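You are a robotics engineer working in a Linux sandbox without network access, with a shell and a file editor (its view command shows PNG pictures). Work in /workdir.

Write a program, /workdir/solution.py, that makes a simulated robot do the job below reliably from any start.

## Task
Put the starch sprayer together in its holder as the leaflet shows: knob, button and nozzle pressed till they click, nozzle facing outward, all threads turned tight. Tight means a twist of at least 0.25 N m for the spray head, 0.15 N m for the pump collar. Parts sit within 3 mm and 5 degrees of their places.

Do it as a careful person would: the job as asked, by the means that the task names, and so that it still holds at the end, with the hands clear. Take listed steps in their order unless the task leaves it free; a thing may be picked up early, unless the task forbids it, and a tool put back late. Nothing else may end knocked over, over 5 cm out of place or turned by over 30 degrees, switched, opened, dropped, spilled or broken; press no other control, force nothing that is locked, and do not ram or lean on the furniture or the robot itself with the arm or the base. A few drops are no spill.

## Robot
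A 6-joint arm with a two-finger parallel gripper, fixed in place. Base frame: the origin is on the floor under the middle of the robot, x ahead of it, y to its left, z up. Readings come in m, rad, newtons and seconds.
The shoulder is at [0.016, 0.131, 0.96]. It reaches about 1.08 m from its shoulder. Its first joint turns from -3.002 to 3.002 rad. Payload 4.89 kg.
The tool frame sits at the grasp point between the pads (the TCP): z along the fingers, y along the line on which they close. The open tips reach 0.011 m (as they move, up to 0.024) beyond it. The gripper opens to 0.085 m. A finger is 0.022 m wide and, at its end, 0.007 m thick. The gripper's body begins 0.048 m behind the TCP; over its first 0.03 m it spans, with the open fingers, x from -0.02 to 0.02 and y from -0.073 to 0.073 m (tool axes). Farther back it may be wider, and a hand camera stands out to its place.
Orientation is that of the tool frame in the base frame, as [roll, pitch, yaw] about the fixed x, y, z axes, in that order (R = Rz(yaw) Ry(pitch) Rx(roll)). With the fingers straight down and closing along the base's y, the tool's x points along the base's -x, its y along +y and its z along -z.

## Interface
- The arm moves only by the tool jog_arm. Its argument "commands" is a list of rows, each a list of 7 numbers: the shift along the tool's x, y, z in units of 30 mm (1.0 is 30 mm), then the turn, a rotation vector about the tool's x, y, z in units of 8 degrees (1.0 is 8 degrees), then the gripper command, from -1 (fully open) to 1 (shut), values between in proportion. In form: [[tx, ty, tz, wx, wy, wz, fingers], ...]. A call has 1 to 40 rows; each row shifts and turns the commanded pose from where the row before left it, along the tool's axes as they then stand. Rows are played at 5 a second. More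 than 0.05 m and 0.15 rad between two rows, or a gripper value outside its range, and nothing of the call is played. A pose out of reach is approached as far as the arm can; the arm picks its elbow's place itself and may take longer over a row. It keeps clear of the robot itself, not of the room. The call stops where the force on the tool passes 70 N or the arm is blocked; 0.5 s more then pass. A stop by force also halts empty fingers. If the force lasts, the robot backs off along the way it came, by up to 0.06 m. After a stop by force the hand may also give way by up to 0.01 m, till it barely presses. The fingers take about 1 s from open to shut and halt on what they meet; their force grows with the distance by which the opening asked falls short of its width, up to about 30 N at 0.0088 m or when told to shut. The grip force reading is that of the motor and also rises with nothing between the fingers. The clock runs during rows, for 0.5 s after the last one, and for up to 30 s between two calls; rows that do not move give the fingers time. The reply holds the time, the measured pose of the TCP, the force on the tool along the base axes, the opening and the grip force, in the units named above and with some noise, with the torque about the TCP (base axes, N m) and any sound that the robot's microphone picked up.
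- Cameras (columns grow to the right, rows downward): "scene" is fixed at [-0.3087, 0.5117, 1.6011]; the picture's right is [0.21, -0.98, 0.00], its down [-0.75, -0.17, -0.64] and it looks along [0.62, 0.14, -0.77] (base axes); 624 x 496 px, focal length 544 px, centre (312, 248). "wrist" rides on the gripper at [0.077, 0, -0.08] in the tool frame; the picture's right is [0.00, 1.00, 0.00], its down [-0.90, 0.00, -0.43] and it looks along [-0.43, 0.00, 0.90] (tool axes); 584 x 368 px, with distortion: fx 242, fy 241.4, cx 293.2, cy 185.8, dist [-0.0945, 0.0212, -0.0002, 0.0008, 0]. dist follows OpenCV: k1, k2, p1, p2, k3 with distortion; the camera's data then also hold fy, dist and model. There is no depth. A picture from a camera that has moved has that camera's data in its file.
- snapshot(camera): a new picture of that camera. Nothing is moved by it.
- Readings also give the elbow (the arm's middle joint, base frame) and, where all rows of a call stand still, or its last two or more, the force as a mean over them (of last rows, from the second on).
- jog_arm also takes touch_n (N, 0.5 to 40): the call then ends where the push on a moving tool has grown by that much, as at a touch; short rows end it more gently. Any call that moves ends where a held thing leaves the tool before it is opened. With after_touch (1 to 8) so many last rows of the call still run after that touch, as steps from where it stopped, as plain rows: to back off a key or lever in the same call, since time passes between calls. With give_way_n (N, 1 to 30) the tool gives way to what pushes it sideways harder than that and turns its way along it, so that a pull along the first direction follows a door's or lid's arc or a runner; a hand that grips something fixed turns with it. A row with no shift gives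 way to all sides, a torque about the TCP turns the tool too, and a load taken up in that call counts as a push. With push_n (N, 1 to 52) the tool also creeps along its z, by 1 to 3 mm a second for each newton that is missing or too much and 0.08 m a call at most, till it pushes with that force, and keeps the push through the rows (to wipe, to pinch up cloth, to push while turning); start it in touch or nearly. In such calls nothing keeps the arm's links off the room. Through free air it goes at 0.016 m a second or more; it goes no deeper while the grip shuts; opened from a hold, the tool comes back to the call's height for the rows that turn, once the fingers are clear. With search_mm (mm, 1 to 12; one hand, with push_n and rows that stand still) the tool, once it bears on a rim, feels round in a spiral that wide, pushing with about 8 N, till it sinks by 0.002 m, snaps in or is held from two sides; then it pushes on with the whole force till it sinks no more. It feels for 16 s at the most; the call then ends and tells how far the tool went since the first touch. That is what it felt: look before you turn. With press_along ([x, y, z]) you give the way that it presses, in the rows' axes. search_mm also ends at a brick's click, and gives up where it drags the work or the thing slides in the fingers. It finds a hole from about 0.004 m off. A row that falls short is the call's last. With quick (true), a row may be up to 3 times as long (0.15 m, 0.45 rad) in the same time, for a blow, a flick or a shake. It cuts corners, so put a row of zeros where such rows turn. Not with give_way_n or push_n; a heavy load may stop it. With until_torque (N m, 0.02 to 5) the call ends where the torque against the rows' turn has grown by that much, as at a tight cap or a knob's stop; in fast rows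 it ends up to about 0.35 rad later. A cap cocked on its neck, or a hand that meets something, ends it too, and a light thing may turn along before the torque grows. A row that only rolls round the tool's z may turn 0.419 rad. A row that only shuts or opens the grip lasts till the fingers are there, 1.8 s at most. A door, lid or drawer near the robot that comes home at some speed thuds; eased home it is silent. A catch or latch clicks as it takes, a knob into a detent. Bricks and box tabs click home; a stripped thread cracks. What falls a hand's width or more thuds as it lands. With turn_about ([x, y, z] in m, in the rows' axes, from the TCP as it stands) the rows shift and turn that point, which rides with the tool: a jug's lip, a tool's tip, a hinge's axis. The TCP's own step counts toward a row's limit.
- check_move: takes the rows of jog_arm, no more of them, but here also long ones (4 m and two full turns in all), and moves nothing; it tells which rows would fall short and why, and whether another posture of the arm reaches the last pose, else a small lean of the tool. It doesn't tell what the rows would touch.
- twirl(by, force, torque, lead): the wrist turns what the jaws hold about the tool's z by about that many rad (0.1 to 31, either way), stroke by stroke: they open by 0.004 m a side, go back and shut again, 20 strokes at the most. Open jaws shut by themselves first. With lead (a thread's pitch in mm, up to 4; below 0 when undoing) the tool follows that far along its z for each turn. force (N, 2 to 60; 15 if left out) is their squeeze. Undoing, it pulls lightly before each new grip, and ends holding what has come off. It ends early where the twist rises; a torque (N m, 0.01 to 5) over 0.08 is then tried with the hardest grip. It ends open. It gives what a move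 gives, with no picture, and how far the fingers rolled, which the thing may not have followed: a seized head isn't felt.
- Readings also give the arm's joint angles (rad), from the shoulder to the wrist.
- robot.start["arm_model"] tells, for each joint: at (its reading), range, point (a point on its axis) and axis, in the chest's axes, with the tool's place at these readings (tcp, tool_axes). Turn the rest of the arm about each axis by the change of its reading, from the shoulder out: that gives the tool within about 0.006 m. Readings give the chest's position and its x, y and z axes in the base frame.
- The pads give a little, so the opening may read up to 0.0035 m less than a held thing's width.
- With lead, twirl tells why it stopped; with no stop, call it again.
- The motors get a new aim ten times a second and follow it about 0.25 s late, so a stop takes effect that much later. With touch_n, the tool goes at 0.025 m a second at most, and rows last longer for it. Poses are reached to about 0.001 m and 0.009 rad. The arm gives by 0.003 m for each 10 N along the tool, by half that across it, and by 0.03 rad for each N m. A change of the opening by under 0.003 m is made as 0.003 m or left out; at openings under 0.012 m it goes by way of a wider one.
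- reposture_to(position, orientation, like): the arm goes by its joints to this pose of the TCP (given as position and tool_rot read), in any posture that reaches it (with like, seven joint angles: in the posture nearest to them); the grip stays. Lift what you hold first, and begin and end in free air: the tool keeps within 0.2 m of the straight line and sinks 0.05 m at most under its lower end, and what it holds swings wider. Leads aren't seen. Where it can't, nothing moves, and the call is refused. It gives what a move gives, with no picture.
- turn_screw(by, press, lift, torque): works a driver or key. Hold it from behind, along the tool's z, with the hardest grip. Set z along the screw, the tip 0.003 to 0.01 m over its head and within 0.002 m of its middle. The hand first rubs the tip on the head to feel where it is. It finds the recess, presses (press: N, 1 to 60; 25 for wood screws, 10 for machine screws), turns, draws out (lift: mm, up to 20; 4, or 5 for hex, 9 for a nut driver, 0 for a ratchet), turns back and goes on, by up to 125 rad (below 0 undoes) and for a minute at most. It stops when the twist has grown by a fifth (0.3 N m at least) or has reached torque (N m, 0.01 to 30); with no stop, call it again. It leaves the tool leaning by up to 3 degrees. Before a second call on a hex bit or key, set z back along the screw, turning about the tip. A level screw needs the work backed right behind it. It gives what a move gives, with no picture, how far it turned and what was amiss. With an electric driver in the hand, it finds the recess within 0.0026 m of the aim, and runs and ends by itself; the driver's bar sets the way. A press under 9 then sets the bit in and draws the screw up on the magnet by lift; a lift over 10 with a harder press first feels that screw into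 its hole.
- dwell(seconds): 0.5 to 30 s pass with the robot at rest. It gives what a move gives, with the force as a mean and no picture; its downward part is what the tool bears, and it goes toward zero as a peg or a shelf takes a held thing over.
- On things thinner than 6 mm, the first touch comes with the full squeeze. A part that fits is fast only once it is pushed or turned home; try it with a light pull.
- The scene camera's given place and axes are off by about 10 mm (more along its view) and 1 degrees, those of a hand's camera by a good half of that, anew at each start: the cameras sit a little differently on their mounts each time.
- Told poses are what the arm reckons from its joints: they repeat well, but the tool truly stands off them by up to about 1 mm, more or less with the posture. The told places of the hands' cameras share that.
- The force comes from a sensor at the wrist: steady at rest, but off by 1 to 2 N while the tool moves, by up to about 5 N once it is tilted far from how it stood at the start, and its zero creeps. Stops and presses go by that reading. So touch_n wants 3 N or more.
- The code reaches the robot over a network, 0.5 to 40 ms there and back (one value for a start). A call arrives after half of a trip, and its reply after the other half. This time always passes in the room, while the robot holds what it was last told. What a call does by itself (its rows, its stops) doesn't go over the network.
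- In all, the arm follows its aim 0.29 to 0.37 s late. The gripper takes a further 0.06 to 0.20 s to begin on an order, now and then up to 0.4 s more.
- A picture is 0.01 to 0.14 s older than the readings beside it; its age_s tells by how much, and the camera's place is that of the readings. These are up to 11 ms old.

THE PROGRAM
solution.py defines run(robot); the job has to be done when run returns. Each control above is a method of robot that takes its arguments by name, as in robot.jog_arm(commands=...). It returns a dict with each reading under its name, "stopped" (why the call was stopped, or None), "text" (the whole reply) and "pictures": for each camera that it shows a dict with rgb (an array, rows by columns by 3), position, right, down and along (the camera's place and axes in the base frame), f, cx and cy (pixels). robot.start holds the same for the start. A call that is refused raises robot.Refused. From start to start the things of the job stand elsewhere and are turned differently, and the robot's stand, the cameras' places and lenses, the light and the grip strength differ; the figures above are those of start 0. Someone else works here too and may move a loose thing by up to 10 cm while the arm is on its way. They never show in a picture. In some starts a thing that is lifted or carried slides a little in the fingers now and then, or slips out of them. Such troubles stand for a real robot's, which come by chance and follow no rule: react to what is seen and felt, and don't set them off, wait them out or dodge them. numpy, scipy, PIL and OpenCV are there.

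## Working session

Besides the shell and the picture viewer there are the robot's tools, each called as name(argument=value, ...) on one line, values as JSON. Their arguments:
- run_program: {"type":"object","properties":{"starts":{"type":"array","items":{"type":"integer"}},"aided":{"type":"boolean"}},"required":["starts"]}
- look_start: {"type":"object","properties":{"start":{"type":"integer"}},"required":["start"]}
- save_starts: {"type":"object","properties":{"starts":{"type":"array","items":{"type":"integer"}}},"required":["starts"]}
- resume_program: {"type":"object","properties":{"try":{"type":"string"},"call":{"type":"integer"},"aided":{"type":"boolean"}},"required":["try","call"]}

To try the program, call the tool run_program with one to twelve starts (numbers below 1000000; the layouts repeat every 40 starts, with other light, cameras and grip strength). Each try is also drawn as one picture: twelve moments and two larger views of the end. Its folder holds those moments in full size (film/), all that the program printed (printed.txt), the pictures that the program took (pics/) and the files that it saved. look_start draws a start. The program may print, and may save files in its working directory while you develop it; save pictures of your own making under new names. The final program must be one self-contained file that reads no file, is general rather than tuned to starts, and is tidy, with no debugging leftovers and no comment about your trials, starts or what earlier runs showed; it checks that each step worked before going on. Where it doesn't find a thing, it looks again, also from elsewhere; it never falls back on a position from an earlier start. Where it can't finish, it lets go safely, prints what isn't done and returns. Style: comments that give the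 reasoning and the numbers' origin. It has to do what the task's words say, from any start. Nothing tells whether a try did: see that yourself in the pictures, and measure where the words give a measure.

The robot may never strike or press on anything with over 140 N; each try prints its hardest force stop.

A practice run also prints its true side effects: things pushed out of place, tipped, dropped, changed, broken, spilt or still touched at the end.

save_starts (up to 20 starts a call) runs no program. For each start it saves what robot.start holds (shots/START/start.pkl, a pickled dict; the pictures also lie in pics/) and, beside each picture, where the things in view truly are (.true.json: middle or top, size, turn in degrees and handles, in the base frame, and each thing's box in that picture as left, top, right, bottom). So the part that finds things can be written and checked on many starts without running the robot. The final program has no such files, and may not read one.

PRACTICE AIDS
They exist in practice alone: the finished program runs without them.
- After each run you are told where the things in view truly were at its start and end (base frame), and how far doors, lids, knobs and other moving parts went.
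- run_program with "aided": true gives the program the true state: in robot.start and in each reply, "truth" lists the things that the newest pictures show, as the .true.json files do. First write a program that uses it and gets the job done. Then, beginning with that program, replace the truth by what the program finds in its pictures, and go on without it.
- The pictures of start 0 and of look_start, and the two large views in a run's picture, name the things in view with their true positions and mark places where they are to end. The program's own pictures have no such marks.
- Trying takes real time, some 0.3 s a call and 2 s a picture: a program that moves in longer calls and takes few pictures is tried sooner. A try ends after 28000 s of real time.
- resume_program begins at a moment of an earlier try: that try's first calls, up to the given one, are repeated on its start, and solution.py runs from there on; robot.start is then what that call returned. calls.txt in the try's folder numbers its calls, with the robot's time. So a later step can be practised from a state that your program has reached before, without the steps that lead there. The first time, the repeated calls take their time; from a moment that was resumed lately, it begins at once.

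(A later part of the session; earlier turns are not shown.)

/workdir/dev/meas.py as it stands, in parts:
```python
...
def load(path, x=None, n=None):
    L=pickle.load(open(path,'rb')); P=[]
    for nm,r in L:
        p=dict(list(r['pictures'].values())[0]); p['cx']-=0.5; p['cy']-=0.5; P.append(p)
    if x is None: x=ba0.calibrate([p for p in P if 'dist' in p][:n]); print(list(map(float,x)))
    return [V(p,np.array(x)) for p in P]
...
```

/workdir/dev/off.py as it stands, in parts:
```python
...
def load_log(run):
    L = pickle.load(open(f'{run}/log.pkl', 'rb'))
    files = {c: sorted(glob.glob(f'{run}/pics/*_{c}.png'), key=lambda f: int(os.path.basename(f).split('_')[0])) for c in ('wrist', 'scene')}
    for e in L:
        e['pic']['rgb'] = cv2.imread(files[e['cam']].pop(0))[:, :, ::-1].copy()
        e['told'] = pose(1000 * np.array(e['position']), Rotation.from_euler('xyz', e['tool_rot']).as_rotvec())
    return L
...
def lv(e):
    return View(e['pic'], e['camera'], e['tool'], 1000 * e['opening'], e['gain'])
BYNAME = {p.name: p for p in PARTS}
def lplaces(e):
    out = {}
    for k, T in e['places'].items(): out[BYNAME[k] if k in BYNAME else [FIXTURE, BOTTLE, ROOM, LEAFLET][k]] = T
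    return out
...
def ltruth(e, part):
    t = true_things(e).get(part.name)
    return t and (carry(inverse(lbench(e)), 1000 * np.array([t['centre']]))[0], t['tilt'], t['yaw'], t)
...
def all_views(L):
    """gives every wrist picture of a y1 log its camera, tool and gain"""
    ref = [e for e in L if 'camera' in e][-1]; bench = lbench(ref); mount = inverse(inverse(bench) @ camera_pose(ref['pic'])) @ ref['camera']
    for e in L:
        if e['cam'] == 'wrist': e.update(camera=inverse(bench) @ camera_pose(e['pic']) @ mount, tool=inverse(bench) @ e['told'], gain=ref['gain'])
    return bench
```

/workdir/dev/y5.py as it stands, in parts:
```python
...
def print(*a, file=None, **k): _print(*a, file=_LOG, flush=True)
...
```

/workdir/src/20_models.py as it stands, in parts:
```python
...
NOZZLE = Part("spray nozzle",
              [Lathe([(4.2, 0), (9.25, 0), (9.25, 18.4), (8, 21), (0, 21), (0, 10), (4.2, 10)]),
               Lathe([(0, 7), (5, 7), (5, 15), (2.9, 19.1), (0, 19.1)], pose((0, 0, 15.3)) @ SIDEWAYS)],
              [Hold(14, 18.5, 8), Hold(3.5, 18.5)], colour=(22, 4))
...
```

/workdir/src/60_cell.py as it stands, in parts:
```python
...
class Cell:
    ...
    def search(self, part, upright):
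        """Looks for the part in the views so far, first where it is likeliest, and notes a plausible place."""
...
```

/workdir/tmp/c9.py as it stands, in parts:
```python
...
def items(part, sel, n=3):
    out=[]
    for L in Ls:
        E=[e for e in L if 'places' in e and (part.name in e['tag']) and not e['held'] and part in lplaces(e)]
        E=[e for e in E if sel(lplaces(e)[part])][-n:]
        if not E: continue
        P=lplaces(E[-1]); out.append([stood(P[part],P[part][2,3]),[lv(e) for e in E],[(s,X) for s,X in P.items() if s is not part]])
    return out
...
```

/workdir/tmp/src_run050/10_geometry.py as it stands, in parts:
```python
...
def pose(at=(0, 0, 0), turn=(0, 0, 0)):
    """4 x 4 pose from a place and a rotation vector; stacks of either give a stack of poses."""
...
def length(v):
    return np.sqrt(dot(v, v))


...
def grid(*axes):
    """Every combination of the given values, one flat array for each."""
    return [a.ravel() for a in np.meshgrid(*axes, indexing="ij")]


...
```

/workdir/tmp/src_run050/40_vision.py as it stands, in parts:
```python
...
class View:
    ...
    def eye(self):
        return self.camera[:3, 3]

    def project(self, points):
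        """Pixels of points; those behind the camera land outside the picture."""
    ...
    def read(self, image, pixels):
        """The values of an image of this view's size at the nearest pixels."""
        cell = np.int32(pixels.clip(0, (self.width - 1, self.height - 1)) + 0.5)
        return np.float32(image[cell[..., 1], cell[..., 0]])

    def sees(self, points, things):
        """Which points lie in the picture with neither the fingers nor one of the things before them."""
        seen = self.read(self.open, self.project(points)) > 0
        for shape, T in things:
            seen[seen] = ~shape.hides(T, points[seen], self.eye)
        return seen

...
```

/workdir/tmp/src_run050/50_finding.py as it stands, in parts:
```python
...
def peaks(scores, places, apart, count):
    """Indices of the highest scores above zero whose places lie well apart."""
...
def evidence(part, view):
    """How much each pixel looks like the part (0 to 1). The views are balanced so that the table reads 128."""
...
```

run_program(starts=[780,781,782,783,784,785,786,787,788,789,816,803], aided=true)

```text
start 780: the program ran to its end; ended at 1831 s after 989 calls; force stops 0; side effects: none; picture: runs/056_start780/film.png
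truly, at the start (base frame, m): dip tube middle [0.361, 0.486, 0.791], turned -178.0 degrees; sealing ring middle [0.405, 0.575, 0.756], turned 0.0 degrees; pump barrel middle [0.147, 0.503, 0.785], turned -175.0 degrees; pump plunger middle [0.145, 0.78, 0.8], turned 0.0 degrees; spray head middle [0.436, 0.743, 0.765], turned -179.0 degrees; pump collar middle [0.198, 0.798, 0.749], turned 121.0 degrees; pump knob middle [0.321, 0.79, 0.75], turned -169.0 degrees; thumb button middle [0.501, 0.614, 0.749], turned 155.0 degrees; spray nozzle middle [0.281, 0.424, 0.75], turned 112.0 degrees; starch bottle middle [0.295, 0.66, 0.803], turned 0.0 degrees
truly, at the end (base frame, m): spray head middle [0.289, 0.661, 0.867], turned -4.0 degrees; pump collar middle [0.295, 0.66, 0.889], turned 89.0 degrees; pump knob middle [0.295, 0.66, 0.919], turned -165.0 degrees; thumb button middle [0.245, 0.664, 0.87], turned -175.0 degrees; spray nozzle middle [0.367, 0.628, 0.75], turned 75.0 degrees; starch bottle middle [0.295, 0.66, 0.803], turned 1.0 degrees; blue plug middle [0.02, 0.726, 0.746], turned 0.0 degrees; leaflet middle [0.32, 0.973, 0.873], turned -1.0 degrees; brown plug middle [-0.046, 0.726, 0.746], turned 0.0 degrees; brown lead middle [-0.08, 0.653, 0.743]
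the dip tube is fitted
the sealing ring is fitted
the spray head is fitted
the pump barrel is fitted
the pump plunger is fitted
the pump collar is fitted
the pump knob is fitted
the thumb button is fitted
the spray nozzle left the fingers
the spray nozzle is not where it was thought to be
the spray nozzle is not where it was thought to be
the spray nozzle is nowhere to be seen
drawing the spray nozzle into the open
the spray nozzle is not where it was thought to be
the spray nozzle is not where it was thought to be
drawing the spray nozzle into the open
the spray nozzle is not where it was thought to be
drawing the spray nozzle into the open
the spray nozzle is not where it was thought to be
the spray nozzle is not where it was thought to be
the spray nozzle is nowhere to be seen
the spray nozzle could not be fitted
not done: spray nozzle
cpu 306 s, 989 calls, 196 pictures

start 781: the program ran to its end; ended at 895 s after 501 calls; force stops 0; side effects: none; picture: runs/056_start781/film.png
truly, at the start (base frame, m): dip tube middle [0.065, 0.924, 0.791], turned 113.0 degrees; sealing ring middle [0.255, 0.672, 0.756], turned -1.0 degrees; pump barrel middle [0.246, 0.785, 0.785], turned 144.0 degrees; pump plunger middle [-0.005, 0.88, 0.8], turned 0.0 degrees; spray head middle [0.366, 0.65, 0.765], turned -138.0 degrees; pump collar middle [0.175, 0.62, 0.749], turned 25.0 degrees; pump knob middle [0.271, 0.844, 0.75], turned -166.0 degrees; thumb button middle [0.225, 0.937, 0.749], turned -103.0 degrees; spray nozzle middle [0.356, 0.767, 0.75], turned 0.0 degrees
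truly, at the end (base frame, m): spray head middle [0.139, 0.761, 0.867], turned 0.0 degrees; pump collar middle [0.144, 0.761, 0.889], turned 8.0 degrees; pump knob middle [0.144, 0.761, 0.919], turned -165.0 degrees; thumb button middle [0.094, 0.76, 0.87], turned -27.0 degrees; spray nozzle middle [0.204, 0.761, 0.883], turned 0.0 degrees; starch bottle middle [0.144, 0.761, 0.803], turned 1.0 degrees; blue plug middle [-0.13, 0.826, 0.746], turned 0.0 degrees; leaflet middle [0.165, 1.079, 0.873], turned 0.0 degrees; brown plug middle [-0.196, 0.826, 0.746], turned 0.0 degrees; brown lead middle [-0.23, 0.753, 0.743]
the dip tube is fitted
the sealing ring is fitted
the spray head is fitted
the pump barrel is fitted
the pump plunger is fitted
the pump collar is fitted
the pump knob is fitted
the thumb button is fitted
the spray nozzle is fitted
the sprayer is put together
cpu 57 s, 501 calls, 72 pictures

start 782: the program ran to its end; ended at 1000 s after 545 calls; force stops 0; side effects: none; picture: runs/056_start782/film.png
truly, at the start (base frame, m): dip tube middle [0.522, 0.444, 0.791], turned 158.0 degrees; sealing ring middle [0.622, 0.262, 0.756], turned -45.0 degrees; pump barrel middle [0.469, 0.571, 0.785], turned -30.0 degrees; pump plunger middle [0.583, 0.591, 0.8], turned -45.0 degrees; spray head middle [0.796, 0.319, 0.765], turned 98.0 degrees; pump collar middle [0.528, 0.309, 0.749], turned -50.0 degrees; pump knob middle [0.726, 0.453, 0.75], turned 168.0 degrees; thumb button middle [0.658, 0.33, 0.749], turned -133.0 degrees; spray nozzle middle [0.668, 0.473, 0.75], turned -39.0 degrees; starch bottle middle [0.604, 0.4, 0.803], turned -45.0 degrees
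truly, at the end (base frame, m): spray head middle [0.6, 0.404, 0.867], turned -44.0 degrees; pump collar middle [0.604, 0.4, 0.889], turned -66.0 degrees; pump knob middle [0.605, 0.4, 0.919], turned 169.0 degrees; thumb button middle [0.568, 0.434, 0.87], turned -71.0 degrees; spray nozzle middle [0.648, 0.359, 0.883], turned -44.0 degrees; starch bottle middle [0.604, 0.4, 0.803], turned -43.0 degrees; blue plug middle [0.456, 0.641, 0.746], turned -45.0 degrees; leaflet middle [0.816, 0.613, 0.873], turned -46.0 degrees; brown plug middle [0.41, 0.687, 0.746], turned -45.0 degrees; brown lead middle [0.334, 0.66, 0.743]
the dip tube is fitted
the sealing ring left the fingers
the sealing ring is fitted
the spray head is fitted
the pump barrel is fitted
the pump plunger is fitted
the pump collar is fitted
the pump knob is fitted
the thumb button is fitted
the spray nozzle is fitted
the sprayer is put together
cpu 67 s, 545 calls, 84 pictures

start 783: the program ran to its end; ended at 878 s after 486 calls; force stops 0; side effects: none; picture: runs/056_start783/film.png
truly, at the start (base frame, m): dip tube middle [0.626, 0.355, 0.791], turned -157.0 degrees; sealing ring middle [0.732, 0.161, 0.756], turned -43.0 degrees; pump barrel middle [0.569, 0.488, 0.785], turned 40.0 degrees; pump plunger middle [0.689, 0.484, 0.8], turned -45.0 degrees; spray head middle [0.868, 0.322, 0.765], turned -99.0 degrees; pump collar middle [0.752, 0.392, 0.749], turned 43.0 degrees; pump knob middle [0.664, 0.072, 0.75], turned -144.0 degrees; thumb button middle [0.858, 0.194, 0.749], turned -49.0 degrees; spray nozzle middle [0.924, 0.24, 0.75], turned 48.0 degrees; brown lead middle [0.441, 0.554, 0.743]; yellow lead middle [0.352, 0.643, 0.743]; brown plug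 middle [0.468, 0.629, 0.746], turned -45.0 degrees; brown plug middle [0.516, 0.581, 0.746], turned -45.0 degrees; yellow plug middle [0.428, 0.669, 0.746], turned -45.0 degrees; blue plug middle [0.563, 0.534, 0.746], turned -45.0 degrees; yellow plug middle [0.379, 0.718, 0.746], turned -45.0 degrees
truly, at the end (base frame, m): spray head middle [0.707, 0.298, 0.867], turned -45.0 degrees; pump collar middle [0.711, 0.294, 0.889], turned 33.0 degrees; pump knob middle [0.711, 0.293, 0.919], turned -129.0 degrees; thumb button middle [0.676, 0.33, 0.87], turned -35.0 degrees; spray nozzle middle [0.753, 0.252, 0.883], turned -43.0 degrees; starch bottle middle [0.711, 0.294, 0.803], turned -45.0 degrees; blue plug middle [0.563, 0.534, 0.746], turned -45.0 degrees; leaflet middle [0.95, 0.505, 0.873], turned -45.0 degrees; brown plug middle [0.516, 0.581, 0.746], turned -45.0 degrees; brown lead middle [0.441, 0.554, 0.743]
the dip tube is fitted
the sealing ring is fitted
the spray head is fitted
the pump barrel is fitted
the pump plunger is fitted
the pump collar is fitted
the pump knob is fitted
the thumb button is fitted
the spray nozzle is fitted
the sprayer is put together
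cpu 54 s, 486 calls, 72 pictures

start 784: the program ran to its end; ended at 924 s after 502 calls; force stops 0; side effects: none; picture: runs/056_start784/film.png
truly, at the start (base frame, m): dip tube middle [0.062, 0.493, 0.791], turned -153.0 degrees; sealing ring middle [0.305, 0.575, 0.756], turned 0.0 degrees; pump barrel middle [0.388, 0.751, 0.785], turned -111.0 degrees; pump plunger middle [0.045, 0.78, 0.8], turned 0.0 degrees; spray head middle [0.422, 0.53, 0.765], turned 95.0 degrees; pump collar middle [0.324, 0.817, 0.749], turned 162.0 degrees; pump knob middle [0.176, 0.796, 0.75], turned -142.0 degrees; thumb button middle [0.33, 0.648, 0.749], turned -155.0 degrees; spray nozzle middle [0.248, 0.752, 0.75], turned -66.0 degrees; brown lead middle [-0.18, 0.653, 0.743]; blue plug middle [-0.08, 0.726, 0.746], turned 0.0 degrees; brown plug middle [-0.146, 0.726, 0.746], turned 0.0 degrees; brown plug middle [-0.214, 0.726, 0.746], turned 0.0 degrees; yellow lead middle [-0.305, 0.654, 0.743]; yellow plug middle [-0.271, 0.726, 0.746], turned 0.0 degrees; starch bottle middle [0.195, 0.66, 0.803], turned 0.0 degrees
truly, at the end (base frame, m): spray head middle [0.189, 0.66, 0.867], turned 0.0 degrees; pump collar middle [0.194, 0.66, 0.889], turned 148.0 degrees; pump knob middle [0.194, 0.66, 0.919], turned -143.0 degrees; thumb button middle [0.144, 0.66, 0.87], turned 175.0 degrees; spray nozzle middle [0.254, 0.66, 0.883], turned 0.0 degrees; starch bottle middle [0.194, 0.66, 0.803], turned 0.0 degrees; blue plug middle [-0.08, 0.726, 0.746], turned 0.0 degrees; leaflet middle [0.215, 0.979, 0.873], turned 0.0 degrees; brown plug middle [-0.146, 0.726, 0.746], turned 0.0 degrees; brown lead middle [-0.18, 0.653, 0.743]
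the dip tube is fitted
the sealing ring is fitted
the spray head is fitted
the pump barrel is fitted
the pump plunger is fitted
the pump collar is fitted
the pump knob is fitted
the thumb button is fitted
the spray nozzle is fitted
the sprayer is put together
cpu 52 s, 502 calls, 72 pictures

start 785: the program ran to its end; ended at 1026 s after 567 calls; force stops 0; side effects: none; picture: runs/056_start785/film.png
truly, at the start (base frame, m): dip tube middle [0.524, 0.479, 0.791], turned -12.0 degrees; sealing ring middle [0.658, 0.156, 0.756], turned -45.0 degrees; pump barrel middle [0.476, 0.236, 0.785], turned 149.0 degrees; pump plunger middle [0.619, 0.485, 0.8], turned -45.0 degrees; spray head middle [0.785, 0.337, 0.765], turned 149.0 degrees; pump collar middle [0.891, 0.235, 0.749], turned 107.0 degrees; pump knob middle [0.534, 0.144, 0.75], turned -72.0 degrees; thumb button middle [0.601, 0.581, 0.749], turned -15.0 degrees; spray nozzle middle [0.711, 0.463, 0.75], turned 104.0 degrees; starch bottle middle [0.64, 0.294, 0.803], turned -45.0 degrees
truly, at the end (base frame, m): spray head middle [0.636, 0.298, 0.867], turned -43.0 degrees; pump collar middle [0.64, 0.294, 0.889], turned 95.0 degrees; pump knob middle [0.64, 0.294, 0.919], turned -62.0 degrees; thumb button middle [0.603, 0.328, 0.87], turned -15.0 degrees; spray nozzle middle [0.684, 0.253, 0.883], turned -44.0 degrees; starch bottle middle [0.64, 0.294, 0.803], turned -44.0 degrees; blue plug middle [0.492, 0.535, 0.746], turned -45.0 degrees; leaflet middle [0.879, 0.505, 0.873], turned -45.0 degrees; brown plug middle [0.445, 0.581, 0.746], turned -45.0 degrees; brown lead middle [0.37, 0.554, 0.743]
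the dip tube is fitted
the sealing ring is fitted
the spray head is not where it was thought to be
the spray head is fitted
the pump barrel is fitted
the pump plunger is fitted
the pump collar is fitted
the pump knob is fitted
the thumb button is fitted
the spray nozzle left the fingers
the spray nozzle is fitted
the sprayer is put together
cpu 72 s, 567 calls, 91 pictures

start 786: the program ran to its end; ended at 991 s after 532 calls; force stops 0; side effects: none; picture: runs/056_start786/film.png
truly, at the start (base frame, m): dip tube middle [0.278, 0.605, 0.791], turned -46.0 degrees; sealing ring middle [0.355, 0.675, 0.756], turned 0.0 degrees; pump barrel middle [0.07, 0.621, 0.785], turned -178.0 degrees; pump plunger middle [0.095, 0.88, 0.8], turned 0.0 degrees; spray head middle [0.353, 0.886, 0.765], turned -20.0 degrees; pump collar middle [0.398, 0.768, 0.749], turned -125.0 degrees; pump knob middle [0.344, 0.554, 0.75], turned -84.0 degrees; thumb button middle [0.215, 0.85, 0.749], turned -148.0 degrees; spray nozzle middle [0.476, 0.808, 0.75], turned 73.0 degrees; starch bottle middle [0.245, 0.76, 0.803], turned 0.0 degrees
truly, at the end (base frame, m): spray head middle [0.239, 0.76, 0.867], turned 2.0 degrees; pump collar middle [0.245, 0.76, 0.889], turned -118.0 degrees; pump knob middle [0.245, 0.761, 0.919], turned -69.0 degrees; thumb button middle [0.195, 0.759, 0.87], turned -89.0 degrees; spray nozzle middle [0.304, 0.762, 0.883], turned 4.0 degrees; starch bottle middle [0.245, 0.76, 0.803], turned 1.0 degrees; blue plug middle [-0.03, 0.826, 0.746], turned 0.0 degrees; leaflet middle [0.265, 1.079, 0.873], turned 0.0 degrees; brown plug middle [-0.096, 0.826, 0.746], turned 0.0 degrees; brown lead middle [-0.13, 0.753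, 0.743]
the dip tube is fitted
the sealing ring is fitted
the spray head is fitted
the pump barrel is fitted
the pump plunger is fitted
the pump collar is fitted
the pump knob is fitted
the thumb button is fitted
moving the spray nozzle to a free spot
the spray nozzle is fitted
the sprayer is put together
cpu 70 s, 532 calls, 76 pictures

start 787: the program ran to its end; ended at 1366 s after 751 calls; force stops 0; side effects: none; picture: runs/056_start787/film.png
truly, at the start (base frame, m): dip tube middle [0.431, 0.64, 0.791], turned 138.0 degrees; sealing ring middle [0.305, 0.625, 0.756], turned 0.0 degrees; pump barrel middle [0.094, 0.839, 0.785], turned -145.0 degrees; pump plunger middle [0.045, 0.83, 0.8], turned 0.0 degrees; spray head middle [0.21, 0.852, 0.765], turned -178.0 degrees; pump collar middle [0.186, 0.584, 0.749], turned -79.0 degrees; pump knob middle [0.341, 0.798, 0.75], turned -27.0 degrees; thumb button middle [0.204, 0.522, 0.749], turned 130.0 degrees; spray nozzle middle [0.142, 0.492, 0.75], turned -21.0 degrees; starch bottle middle [0.195, 0.71, 0.803], turned 0.0 degrees
truly, at the end (base frame, m): spray head middle [0.189, 0.71, 0.867], turned 3.0 degrees; pump collar middle [0.195, 0.71, 0.889], turned -94.0 degrees; pump knob middle [0.195, 0.711, 0.919], turned -14.0 degrees; thumb button middle [0.145, 0.708, 0.87], turned 177.0 degrees; spray nozzle middle [0.255, 0.713, 0.883], turned 0.0 degrees; starch bottle middle [0.195, 0.71, 0.803], turned 1.0 degrees; blue plug middle [-0.08, 0.776, 0.746], turned 0.0 degrees; leaflet middle [0.24, 1.017, 0.873], turned 0.0 degrees; brown plug middle [-0.146, 0.776, 0.746], turned 0.0 degrees; brown lead middle [-0.18, 0.703, 0.743]
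the dip tube is fitted
the sealing ring lies on the rim
the sealing ring is fitted
the spray head is fitted
the pump barrel is fitted
the pump plunger is fitted
the pump collar is fitted
the pump knob is not where it was thought to be
the pump knob is fitted
the thumb button is fitted
the spray nozzle left the fingers
moving the spray nozzle to a free spot
moving the spray nozzle to a free spot
the spray nozzle is fitted
the sprayer is put together
cpu 78 s, 751 calls, 107 pictures

start 788: the program ran to its end; ended at 1173 s after 637 calls; force stops 0; side effects: none; picture: runs/056_start788/film.png
truly, at the start (base frame, m): dip tube middle [0.222, 0.458, 0.791], turned -118.0 degrees; sealing ring middle [0.305, 0.575, 0.756], turned 0.0 degrees; pump barrel middle [0.342, 0.492, 0.785], turned -65.0 degrees; pump plunger middle [0.045, 0.78, 0.8], turned 0.0 degrees; spray head middle [0.188, 0.78, 0.765], turned -23.0 degrees; pump collar middle [0.413, 0.707, 0.749], turned -96.0 degrees; pump knob middle [0.341, 0.643, 0.75], turned 150.0 degrees; thumb button middle [0.025, 0.86, 0.749], turned -100.0 degrees; spray nozzle middle [0.166, 0.523, 0.75], turned -73.0 degrees; starch bottle middle [0.195, 0.66, 0.803], turned 0.0 degrees
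truly, at the end (base frame, m): spray head middle [0.189, 0.66, 0.867], turned 0.0 degrees; pump collar middle [0.195, 0.66, 0.889], turned -99.0 degrees; pump knob middle [0.195, 0.66, 0.919], turned 164.0 degrees; thumb button middle [0.145, 0.661, 0.87], turned 26.0 degrees; spray nozzle middle [0.255, 0.66, 0.883], turned 0.0 degrees; starch bottle middle [0.195, 0.66, 0.803], turned 1.0 degrees; blue plug middle [-0.08, 0.726, 0.746], turned 0.0 degrees; leaflet middle [0.215, 0.979, 0.873], turned 0.0 degrees; brown plug middle [-0.146, 0.726, 0.746], turned 0.0 degrees; brown lead middle [-0.18, 0.653, 0.743]
the dip tube is fitted
the sealing ring is fitted
the spray head is fitted
the pump barrel is fitted
the pump plunger is fitted
the pump collar is fitted
the pump knob is fitted
the thumb button left the fingers
moving the thumb button to a free spot
moving the thumb button to a free spot
the thumb button is fitted
the spray nozzle is fitted
the sprayer is put together
cpu 101 s, 637 calls, 94 pictures

start 789: the program ran to its end; ended at 1020 s after 560 calls; force stops 0; side effects: none; picture: runs/056_start789/film.png
truly, at the start (base frame, m): dip tube middle [0.425, 0.66, 0.791], turned 23.0 degrees; sealing ring middle [0.405, 0.575, 0.756], turned 0.0 degrees; pump barrel middle [0.239, 0.528, 0.785], turned 13.0 degrees; pump plunger middle [0.145, 0.78, 0.8], turned 0.0 degrees; spray head middle [0.356, 0.778, 0.765], turned 164.0 degrees; pump collar middle [0.539, 0.495, 0.749], turned -127.0 degrees; pump knob middle [0.225, 0.794, 0.75], turned -95.0 degrees; thumb button middle [0.291, 0.472, 0.749], turned 24.0 degrees; spray nozzle middle [0.235, 0.745, 0.75], turned -178.0 degrees; brown lead middle [-0.08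, 0.653, 0.743]; brown plug middle [-0.046, 0.726, 0.746], turned 0.0 degrees; blue plug middle [0.02, 0.726, 0.746], turned 0.0 degrees; brown plug middle [-0.114, 0.726, 0.746], turned 0.0 degrees; yellow lead middle [-0.205, 0.654, 0.743]
truly, at the end (base frame, m): spray head middle [0.289, 0.66, 0.867], turned 2.0 degrees; pump collar middle [0.295, 0.66, 0.889], turned -102.0 degrees; pump knob middle [0.294, 0.66, 0.919], turned -109.0 degrees; thumb button middle [0.245, 0.659, 0.87], turned -134.0 degrees; spray nozzle middle [0.355, 0.662, 0.883], turned 3.0 degrees; starch bottle middle [0.295, 0.66, 0.803], turned 1.0 degrees; blue plug middle [0.02, 0.726, 0.746], turned 0.0 degrees; leaflet middle [0.3, 0.965, 0.873], turned -1.0 degrees; brown plug middle [-0.046, 0.726, 0.746], turned 0.0 degrees; brown lead middle [-0.08, 0.653, 0.743]
the dip tube is fitted
the sealing ring lies on the rim
the sealing ring is fitted
the spray head is fitted
the pump barrel is fitted
the pump plunger is fitted
the pump collar is fitted
the pump knob is fitted
the thumb button is not where it was thought to be
the thumb button is fitted
the spray nozzle is fitted
the sprayer is put together
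cpu 64 s, 560 calls, 83 pictures

start 816: the program ran to its end; ended at 1305 s after 675 calls; force stops 0; side effects: none; picture: runs/056_start816/film.png
truly, at the start (base frame, m): dip tube middle [0.631, 0.25, 0.791], turned -87.0 degrees; sealing ring middle [0.728, 0.226, 0.756], turned -45.0 degrees; pump barrel middle [0.65, 0.614, 0.785], turned 45.0 degrees; pump plunger middle [0.689, 0.555, 0.8], turned -45.0 degrees; spray head middle [0.827, 0.307, 0.765], turned -125.0 degrees; pump collar middle [1.023, 0.293, 0.749], turned -110.0 degrees; pump knob middle [0.794, 0.479, 0.75], turned -6.0 degrees; thumb button middle [0.751, 0.123, 0.749], turned -44.0 degrees; spray nozzle middle [0.601, 0.398, 0.75], turned 39.0 degrees; starch bottle middle [0.711, 0.364, 0.803], turned -45.0 degrees
truly, at the end (base frame, m): spray head middle [0.706, 0.368, 0.867], turned -44.0 degrees; pump collar middle [0.71, 0.365, 0.889], turned -122.0 degrees; pump knob middle [0.71, 0.365, 0.919], turned -7.0 degrees; thumb button middle [0.674, 0.399, 0.87], turned 31.0 degrees; spray nozzle middle [0.753, 0.323, 0.883], turned -43.0 degrees; starch bottle middle [0.71, 0.365, 0.803], turned -46.0 degrees; blue plug middle [0.563, 0.605, 0.746], turned -45.0 degrees; leaflet middle [0.93, 0.578, 0.873], turned -46.0 degrees; brown plug middle [0.516, 0.652, 0.746], turned -45.0 degrees; brown lead middle [0.441, 0.625, 0.743]
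the dip tube is fitted
the sealing ring is fitted
moving the spray nozzle to a free spot
the spray head is fitted
the pump barrel is fitted
the pump plunger is fitted
the pump collar is fitted
the pump knob is fitted
the thumb button is fitted
the spray nozzle left the fingers
moving the spray nozzle to a free spot
the spray nozzle is fitted
the sprayer is put together
cpu 155 s, 675 calls, 97 pictures

start 803: the program ran to its end; ended at 994 s after 525 calls; force stops 0; side effects: none; picture: runs/056_start803/film.png
truly, at the start (base frame, m): dip tube middle [0.378, 0.427, 0.791], turned -111.0 degrees; sealing ring middle [0.587, 0.227, 0.756], turned -45.0 degrees; pump barrel middle [0.648, 0.282, 0.785], turned 56.0 degrees; pump plunger middle [0.548, 0.555, 0.8], turned -45.0 degrees; spray head middle [0.667, 0.452, 0.765], turned -150.0 degrees; pump collar middle [0.464, 0.151, 0.749], turned -66.0 degrees; pump knob middle [0.719, 0.294, 0.75], turned -162.0 degrees; thumb button middle [0.697, 0.127, 0.749], turned 96.0 degrees; spray nozzle middle [0.837, 0.294, 0.75], turned 40.0 degrees
truly, at the end (base frame, m): spray head middle [0.565, 0.369, 0.867], turned -45.0 degrees; pump collar middle [0.569, 0.365, 0.889], turned -62.0 degrees; pump knob middle [0.568, 0.365, 0.919], turned -147.0 degrees; thumb button middle [0.533, 0.4, 0.87], turned 65.0 degrees; spray nozzle middle [0.611, 0.323, 0.883], turned -46.0 degrees; starch bottle middle [0.569, 0.365, 0.803], turned -45.0 degrees; blue plug middle [0.421, 0.605, 0.746], turned -45.0 degrees; leaflet middle [0.808, 0.576, 0.873], turned -45.0 degrees; brown plug middle [0.374, 0.652, 0.746], turned -45.0 degrees; brown lead middle [0.299, 0.625, 0.743]
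the dip tube is fitted
the sealing ring is fitted
the spray head is fitted
the pump barrel is fitted
the pump plunger is fitted
the pump collar is fitted
the pump knob is fitted
the thumb button is fitted
moving the spray nozzle to a free spot
the spray nozzle is fitted
the sprayer is put together
cpu 73 s, 525 calls, 77 pictures
```

```bash
cd /workdir && sed -n '/pick spray nozzle/,$p' runs/056_start780/dev.txt | cut -c1-200 | head -70; for r in 785 787 816; do echo $r; sed -n '/pick spray nozzle/,$p' runs/056_start$r/dev.txt | cut -c1-170 | head -7; done
```

```text
[439 805s cpu54] pick spray nozzle tilt 0 cost 1.7 open 36 w 18
[447 823s cpu55]   approach True [ 0.4 -0.3  0.2] F [ 2.  -1.3 -0.3]
[449 825s cpu55]   held 18.8
[449 825s cpu55] insert
[452 839s cpu56] insert TROUBLE the spray nozzle left the fingers
[452 839s cpu56] recover
[496 906s cpu68] stock 12 nozzle:-128,75,26/22
[513 935s cpu70] inspect TROUBLE the spray nozzle is not where it was thought to be
[513 935s cpu70] recover
[533 962s cpu76] stock 9 nozzle:-113,97,22/71
[548 991s cpu79] inspect TROUBLE the spray nozzle is not where it was thought to be
[548 991s cpu79] recover
[618 1129s cpu105] stock 18 nozzle:LOST
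[618 1129s cpu105] inspect TROUBLE the spray nozzle is nowhere to be seen
[618 1129s cpu105] recover
[653 1193s cpu125] stock 18 nozzle:-126,153,30/91
[669 1215s cpu128] inspect spray nozzle -129.4 133.9 25.6 -71.1 -70.4 -70.0 q 0.26 | minus truth [-201.3  177.7   19.6] tilt 92/180 yaw 112/75
[669 1215s cpu129] restage
[669 1215s cpu135] draw_out
[679 1253s cpu147]   approach True [-0.1 -0.3  0.5] F [ 3.6 -1.2  2.1]
[680 1254s cpu147]   approach True [ 0.2 -0.2 -0.3] F [ 3.2 -0.6  2.6]
[699 1293s cpu149] inspect TROUBLE the spray nozzle is not where it was thought to be
[699 1293s cpu149] recover
[719 1318s cpu155] stock 9 nozzle:-132,-1,29/110
[735 1345s cpu158] inspect TROUBLE the spray nozzle is not where it was thought to be
[735 1345s cpu158] recover
[755 1370s cpu164] stock 9 nozzle:-119,-44,46/137
[774 1404s cpu166] inspect spray nozzle -128.6 -63.9 24.0 -75.3 -52.2 -55.7 q 0.24 | minus truth [-199.1  -20.5   18.5] tilt 87/180 yaw -9/75
[774 1404s cpu169] restage
[774 1404s cpu176] draw_out
[783 1452s cpu195]   approach True [ 0.1  0.3 -0.3] F [ 2.3 -0.9  1.2]
[784 1453s cpu195]   approach True [0.4 0.5 0.5] F [ 1.6 -0.3  0.9]
[789 1470s cpu195] open_wide went home
[803 1492s cpu198] inspect TROUBLE the spray nozzle is not where it was thought to be
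[803 1492s cpu198] recover
[836 1541s cpu211] stock 13 nozzle:-128,-14,25/55
[852 1565s cpu214] inspect spray nozzle -128.7 -16.6 25.8 -11.5 64.2 109.4 q 0.15 | minus truth [-200.6   27.3   19.3] tilt 55/180 yaw 134/75
[852 1565s cpu217] restage
[852 1565s cpu224] draw_out
[861 1611s cpu260]   approach True [-0.3 -0.1  0.5] F [1.8 1.2 0.2]
[862 1613s cpu260]   approach True [-0.2 -0.1 -0.5] F [ 1.7  1.  -0.1]
[869 1628s cpu262] open_wide went home
[884 1650s cpu265] inspect TROUBLE the spray nozzle is not where it was thought to be
[884 1650s cpu265] recover
[904 1675s cpu271] stock 9 nozzle:-149,73,22/40
[920 1699s cpu274] inspect TROUBLE the spray nozzle is not where it was thought to be
[920 1699s cpu274] recover
[988 1820s cpu305] stock 18 nozzle:LOST
[988 1820s cpu305] inspect TROUBLE the spray nozzle is nowhere to be seen
[988 1820s cpu305] finish
785
[475 872s cpu61] pick spray nozzle tilt 0 cost 1.6 open 36 w 18
[483 890s cpu61]   approach True [-0.1  0.1  0.4] F [ 0.1  0.5 -0.4]
[485 893s cpu61]   held 18.7
[485 893s cpu61] insert
[488 902s cpu63] insert TROUBLE the spray nozzle left the fingers
[488 902s cpu63] recover
[509 928s cpu66] stock 6 nozzle:-45,169,0/0
787
[581 1068s cpu55] pick spray nozzle tilt 0 cost 1.7 open 36 w 18
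[589 1081s cpu56]   approach True [-0.3  0.5 -0.5] F [ 1.   0.2 -1. ]
[591 1084s cpu56]   held 18.7
[591 1084s cpu56] insert
[596 1094s cpu57] insert TROUBLE the spray nozzle left the fingers
[596 1094s cpu57] recover
[616 1119s cpu59] stock 6 nozzle:28,-76,9/87
816
[149 250s cpu37] pick spray nozzle tilt 10 cost 6.6 open 36 w 18
[157 270s cpu37]   approach True [-0.1 -0.4 -0.5] F [ 0.8 -0.3  0.3]
[159 273s cpu37]   held 18.8
[159 273s cpu37] put_down
[164 282s cpu38]   grip change [ 0.3  0.  -0. ] [-0.   0.  -0.3] | minus truth [0.  0.4 0.1] tilt 0/0 yaw 61/60
[167 286s cpu38]   approach False [ 0.5 -0.5  1.1] F [ 1.  -0.8  1.3] part [  18.1 -234.8    0. ]
[181 305s cpu39] inspect spray head 123.5 37.0 0.0 -0.0 0.0 -79.6 q 0.65 | minus truth [-0.2  0.4 -0.2] tilt 0/0 yaw -80/-80
```

```bash
cd /workdir; cat > tmp/n1.py <<'E'
exec(open('/workdir/dev/off.py').read())
L=load_log('runs/056_start780'); all_views(L)
ks=[i for i,e in enumerate(L) if 452<e['n']<=496 and e['cam']=='wrist']
print(ks,[L[k]['n'] for k in ks])
ims=[]
for k in ks[:6]:
    v=lv(L[k]); im=np.uint8(v.raw.clip(0,255))[:,:,::-1].copy(); ev=np.uint8(255*np.float32(evidence(NOZZLE,v)))
    q=v.project(np.array([72.,-32,10])); cv2.circle(im,tuple(map(int,q)),22,(0,255,0),1)
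    ims.append(np.vstack([cv2.resize(x,(500,315),interpolation=cv2.INTER_AREA) for x in (im,cv2.cvtColor(ev,cv2.COLOR_GRAY2BGR))]))
cv2.imwrite('tmp/v.png',np.vstack([np.hstack(ims[:3]),np.hstack(ims[3:])]))
E
python tmp/n1.py
```

```text
[69, 70, 71, 72, 73, 74, 75, 76, 77, 78, 79, 80] [457, 460, 463, 466, 469, 472, 477, 482, 485, 489, 492, 496]
```

View /workdir/tmp/v.png

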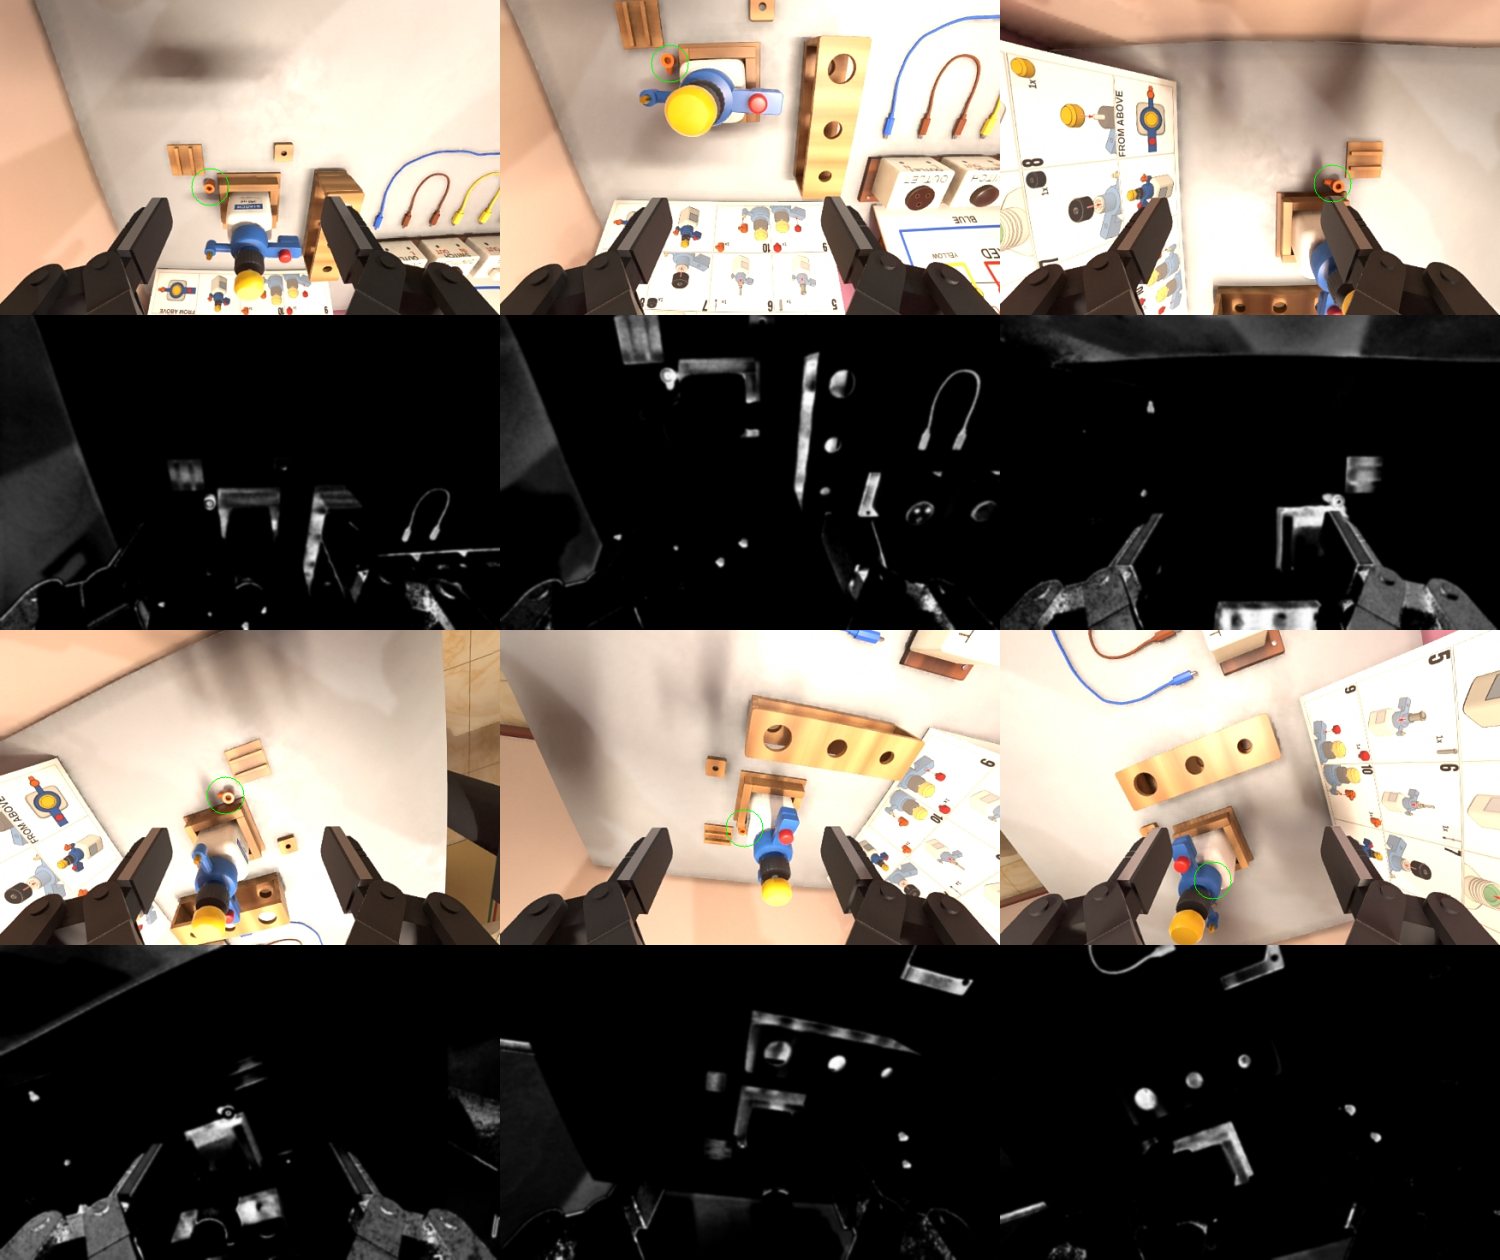

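```bash
cd /workdir && cat > tmp/n2.py <<'E'
"""collects search cases: the first six take_stock views after a part was lost"""
exec(open('/workdir/dev/off.py').read())
import re
cases=[]
for f in sorted(glob.glob('runs/0[345]*/dev.txt')):
    r=f[:-8]
    if not os.path.exists(r+'/log.pkl'): continue
    ev=[(int(m.group(1)),m.group(2)) for m in re.finditer(r'\[(\d+) .*TROUBLE the (\w+ \w+) (?:left the fingers|is not where|is not under)',open(f).read())]
    if not ev: continue
    L=pickle.load(open(r+'/log.pkl','rb')); W=[e for e in L if e['cam']=='wrist']
    files=sorted(glob.glob(f'{r}/pics/*_wrist.png'), key=lambda f: int(os.path.basename(f).split('_')[0]))
    if len(files)!=len(W) or not any(e['truth'] for e in W): continue
    for e,fn in zip(W,files): e['file']=fn; e['told']=pose(1000*np.array(e['position']),Rotation.from_euler('xyz',e['tool_rot']).as_rotvec())
    all_views(W); first=[e for e in W if e['tag'].startswith('calibrate')][:6]; seen=set()
    for n,name in ev:
        es=[e for e in W if e['n']>n][:6]
        if len(es)<6 or not all(e['tag'].startswith('take_stock') for e in es): continue
        ts=[t for t in (ltruth(e,BYNAME[name]) for e in es) if t]
        if not ts: continue
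        key=(name,*np.round(ts[0][0]/8))
        if key in seen: continue
        seen.add(key)
        P=[e for e in W if e['n']<=n and 'places' in e][-1]['places']
        cases.append(dict(run=r[5:],n=n,part=name,true=ts[0][0],tilt=ts[0][1],es=es,first=first,places=P))
pickle.dump(cases,open('tmp/search.pkl','wb')); print(len(cases))
import collections; print(collections.Counter(c['part'] for c in cases))
E
python tmp/n2.py
cat > tmp/n3.py <<'E'
exec(open('/workdir/dev/off.py').read())
cases=pickle.load(open('tmp/search.pkl','rb'))
def views(es):
    out=[]
    for e in es:
        e=dict(e,pic=dict(e['pic'],rgb=cv2.imread(e['file'])[:,:,::-1].copy())); out.append(lv(e))
    return out
def scores(part, views, things, spots):
    marks = np.array([view.read(evidence(part, view) * view.open, view.project(spots)) for view in views]); seen=[]
    for view in views:
        behind = view.eye + (spots - view.eye) * view.eye[2] / (view.eye[2] - spots[:, 2:] + 1e-9)
        seen.append(view.sees(behind if part.colour in ("black", "grey") else spots, things))
    return np.sum(marks * seen, 0) / (np.sum(seen, 0) + 1)
if __name__=='__main__':
  for c in cases[int(sys.argv[1])::2]:
    part=BYNAME[c['part']]; V=views(c['es']); F=views(c['first']); P=lplaces(c); things=[(s,t) for s,t in P.items() if s is not part]
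    spots = np.column_stack(grid(np.arange(-450, 297, 5.0), np.arange(-405, 270, 5.0), [5, 13, 25, 40, 82, 95, 125, 160]))
    spots=spots[sum(v.read(evidence(part, v) * v.open, v.project(spots)) for v in V)>0.8]
    now,was=scores(part,V,things,spots),scores(part,F,things,spots)
    res=[]
    for s in (now-0.15,now-was-0.08):
        ks=peaks(s,spots[:,:2],25,12); d=length((spots[ks]-c['true'])[:,:2]) if ks else np.array([]); hit=np.flatnonzero(d<length(part.high-part.low)/2+5)
        res.append((int(hit[0]) if len(hit) else -1, round(float(s[ks[hit[0]]]),2) if len(hit) else 0))
    if res[0][0]!=0 or res[1][0]!=0: print(c['run'],c['n'],c['part'],c['true'].round(),c['tilt'],res)
E
(python tmp/n3.py 0 > tmp/o0.txt & python tmp/n3.py 1 > tmp/o1.txt; wait); cat tmp/o0.txt tmp/o1.txt | sort -k4,4 -k1,1
```

```text
52
Counter({'spray nozzle': 18, 'thumb button': 9, 'spray head': 9, 'pump knob': 8, 'sealing ring': 4, 'pump collar': 3, 'pump barrel': 1})
046_start738 187 pump barrel [-232.  149.   45.] 0 [(7, 0.55), (8, 0.42)]
030_start296 435 thumb button [ -11. -723. -731.] 93 [(-1, 0), (-1, 0)]
048_start644 1139 thumb button [-111.  -30.    9.] 180 [(1, 0.58), (0, 0.63)]
048_start738 939 thumb button [-121. -172.    9.] 93 [(1, 0.6), (0, 0.67)]
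040_start526 429 pump knob [ -0.   0. 179.] 0 [(4, 0.38), (0, 0.45)]
047_start735 496 pump knob [ 279.  412. -722.] 90 [(-1, 0), (-1, 0)]
048_start738 399 pump knob [-175.   53.   30.] 0 [(2, 0.47), (0, 0.54)]
056_start780 452 spray nozzle [ 72. -33.  10.] 180 [(3, 0.47), (0, 0.55)]
```

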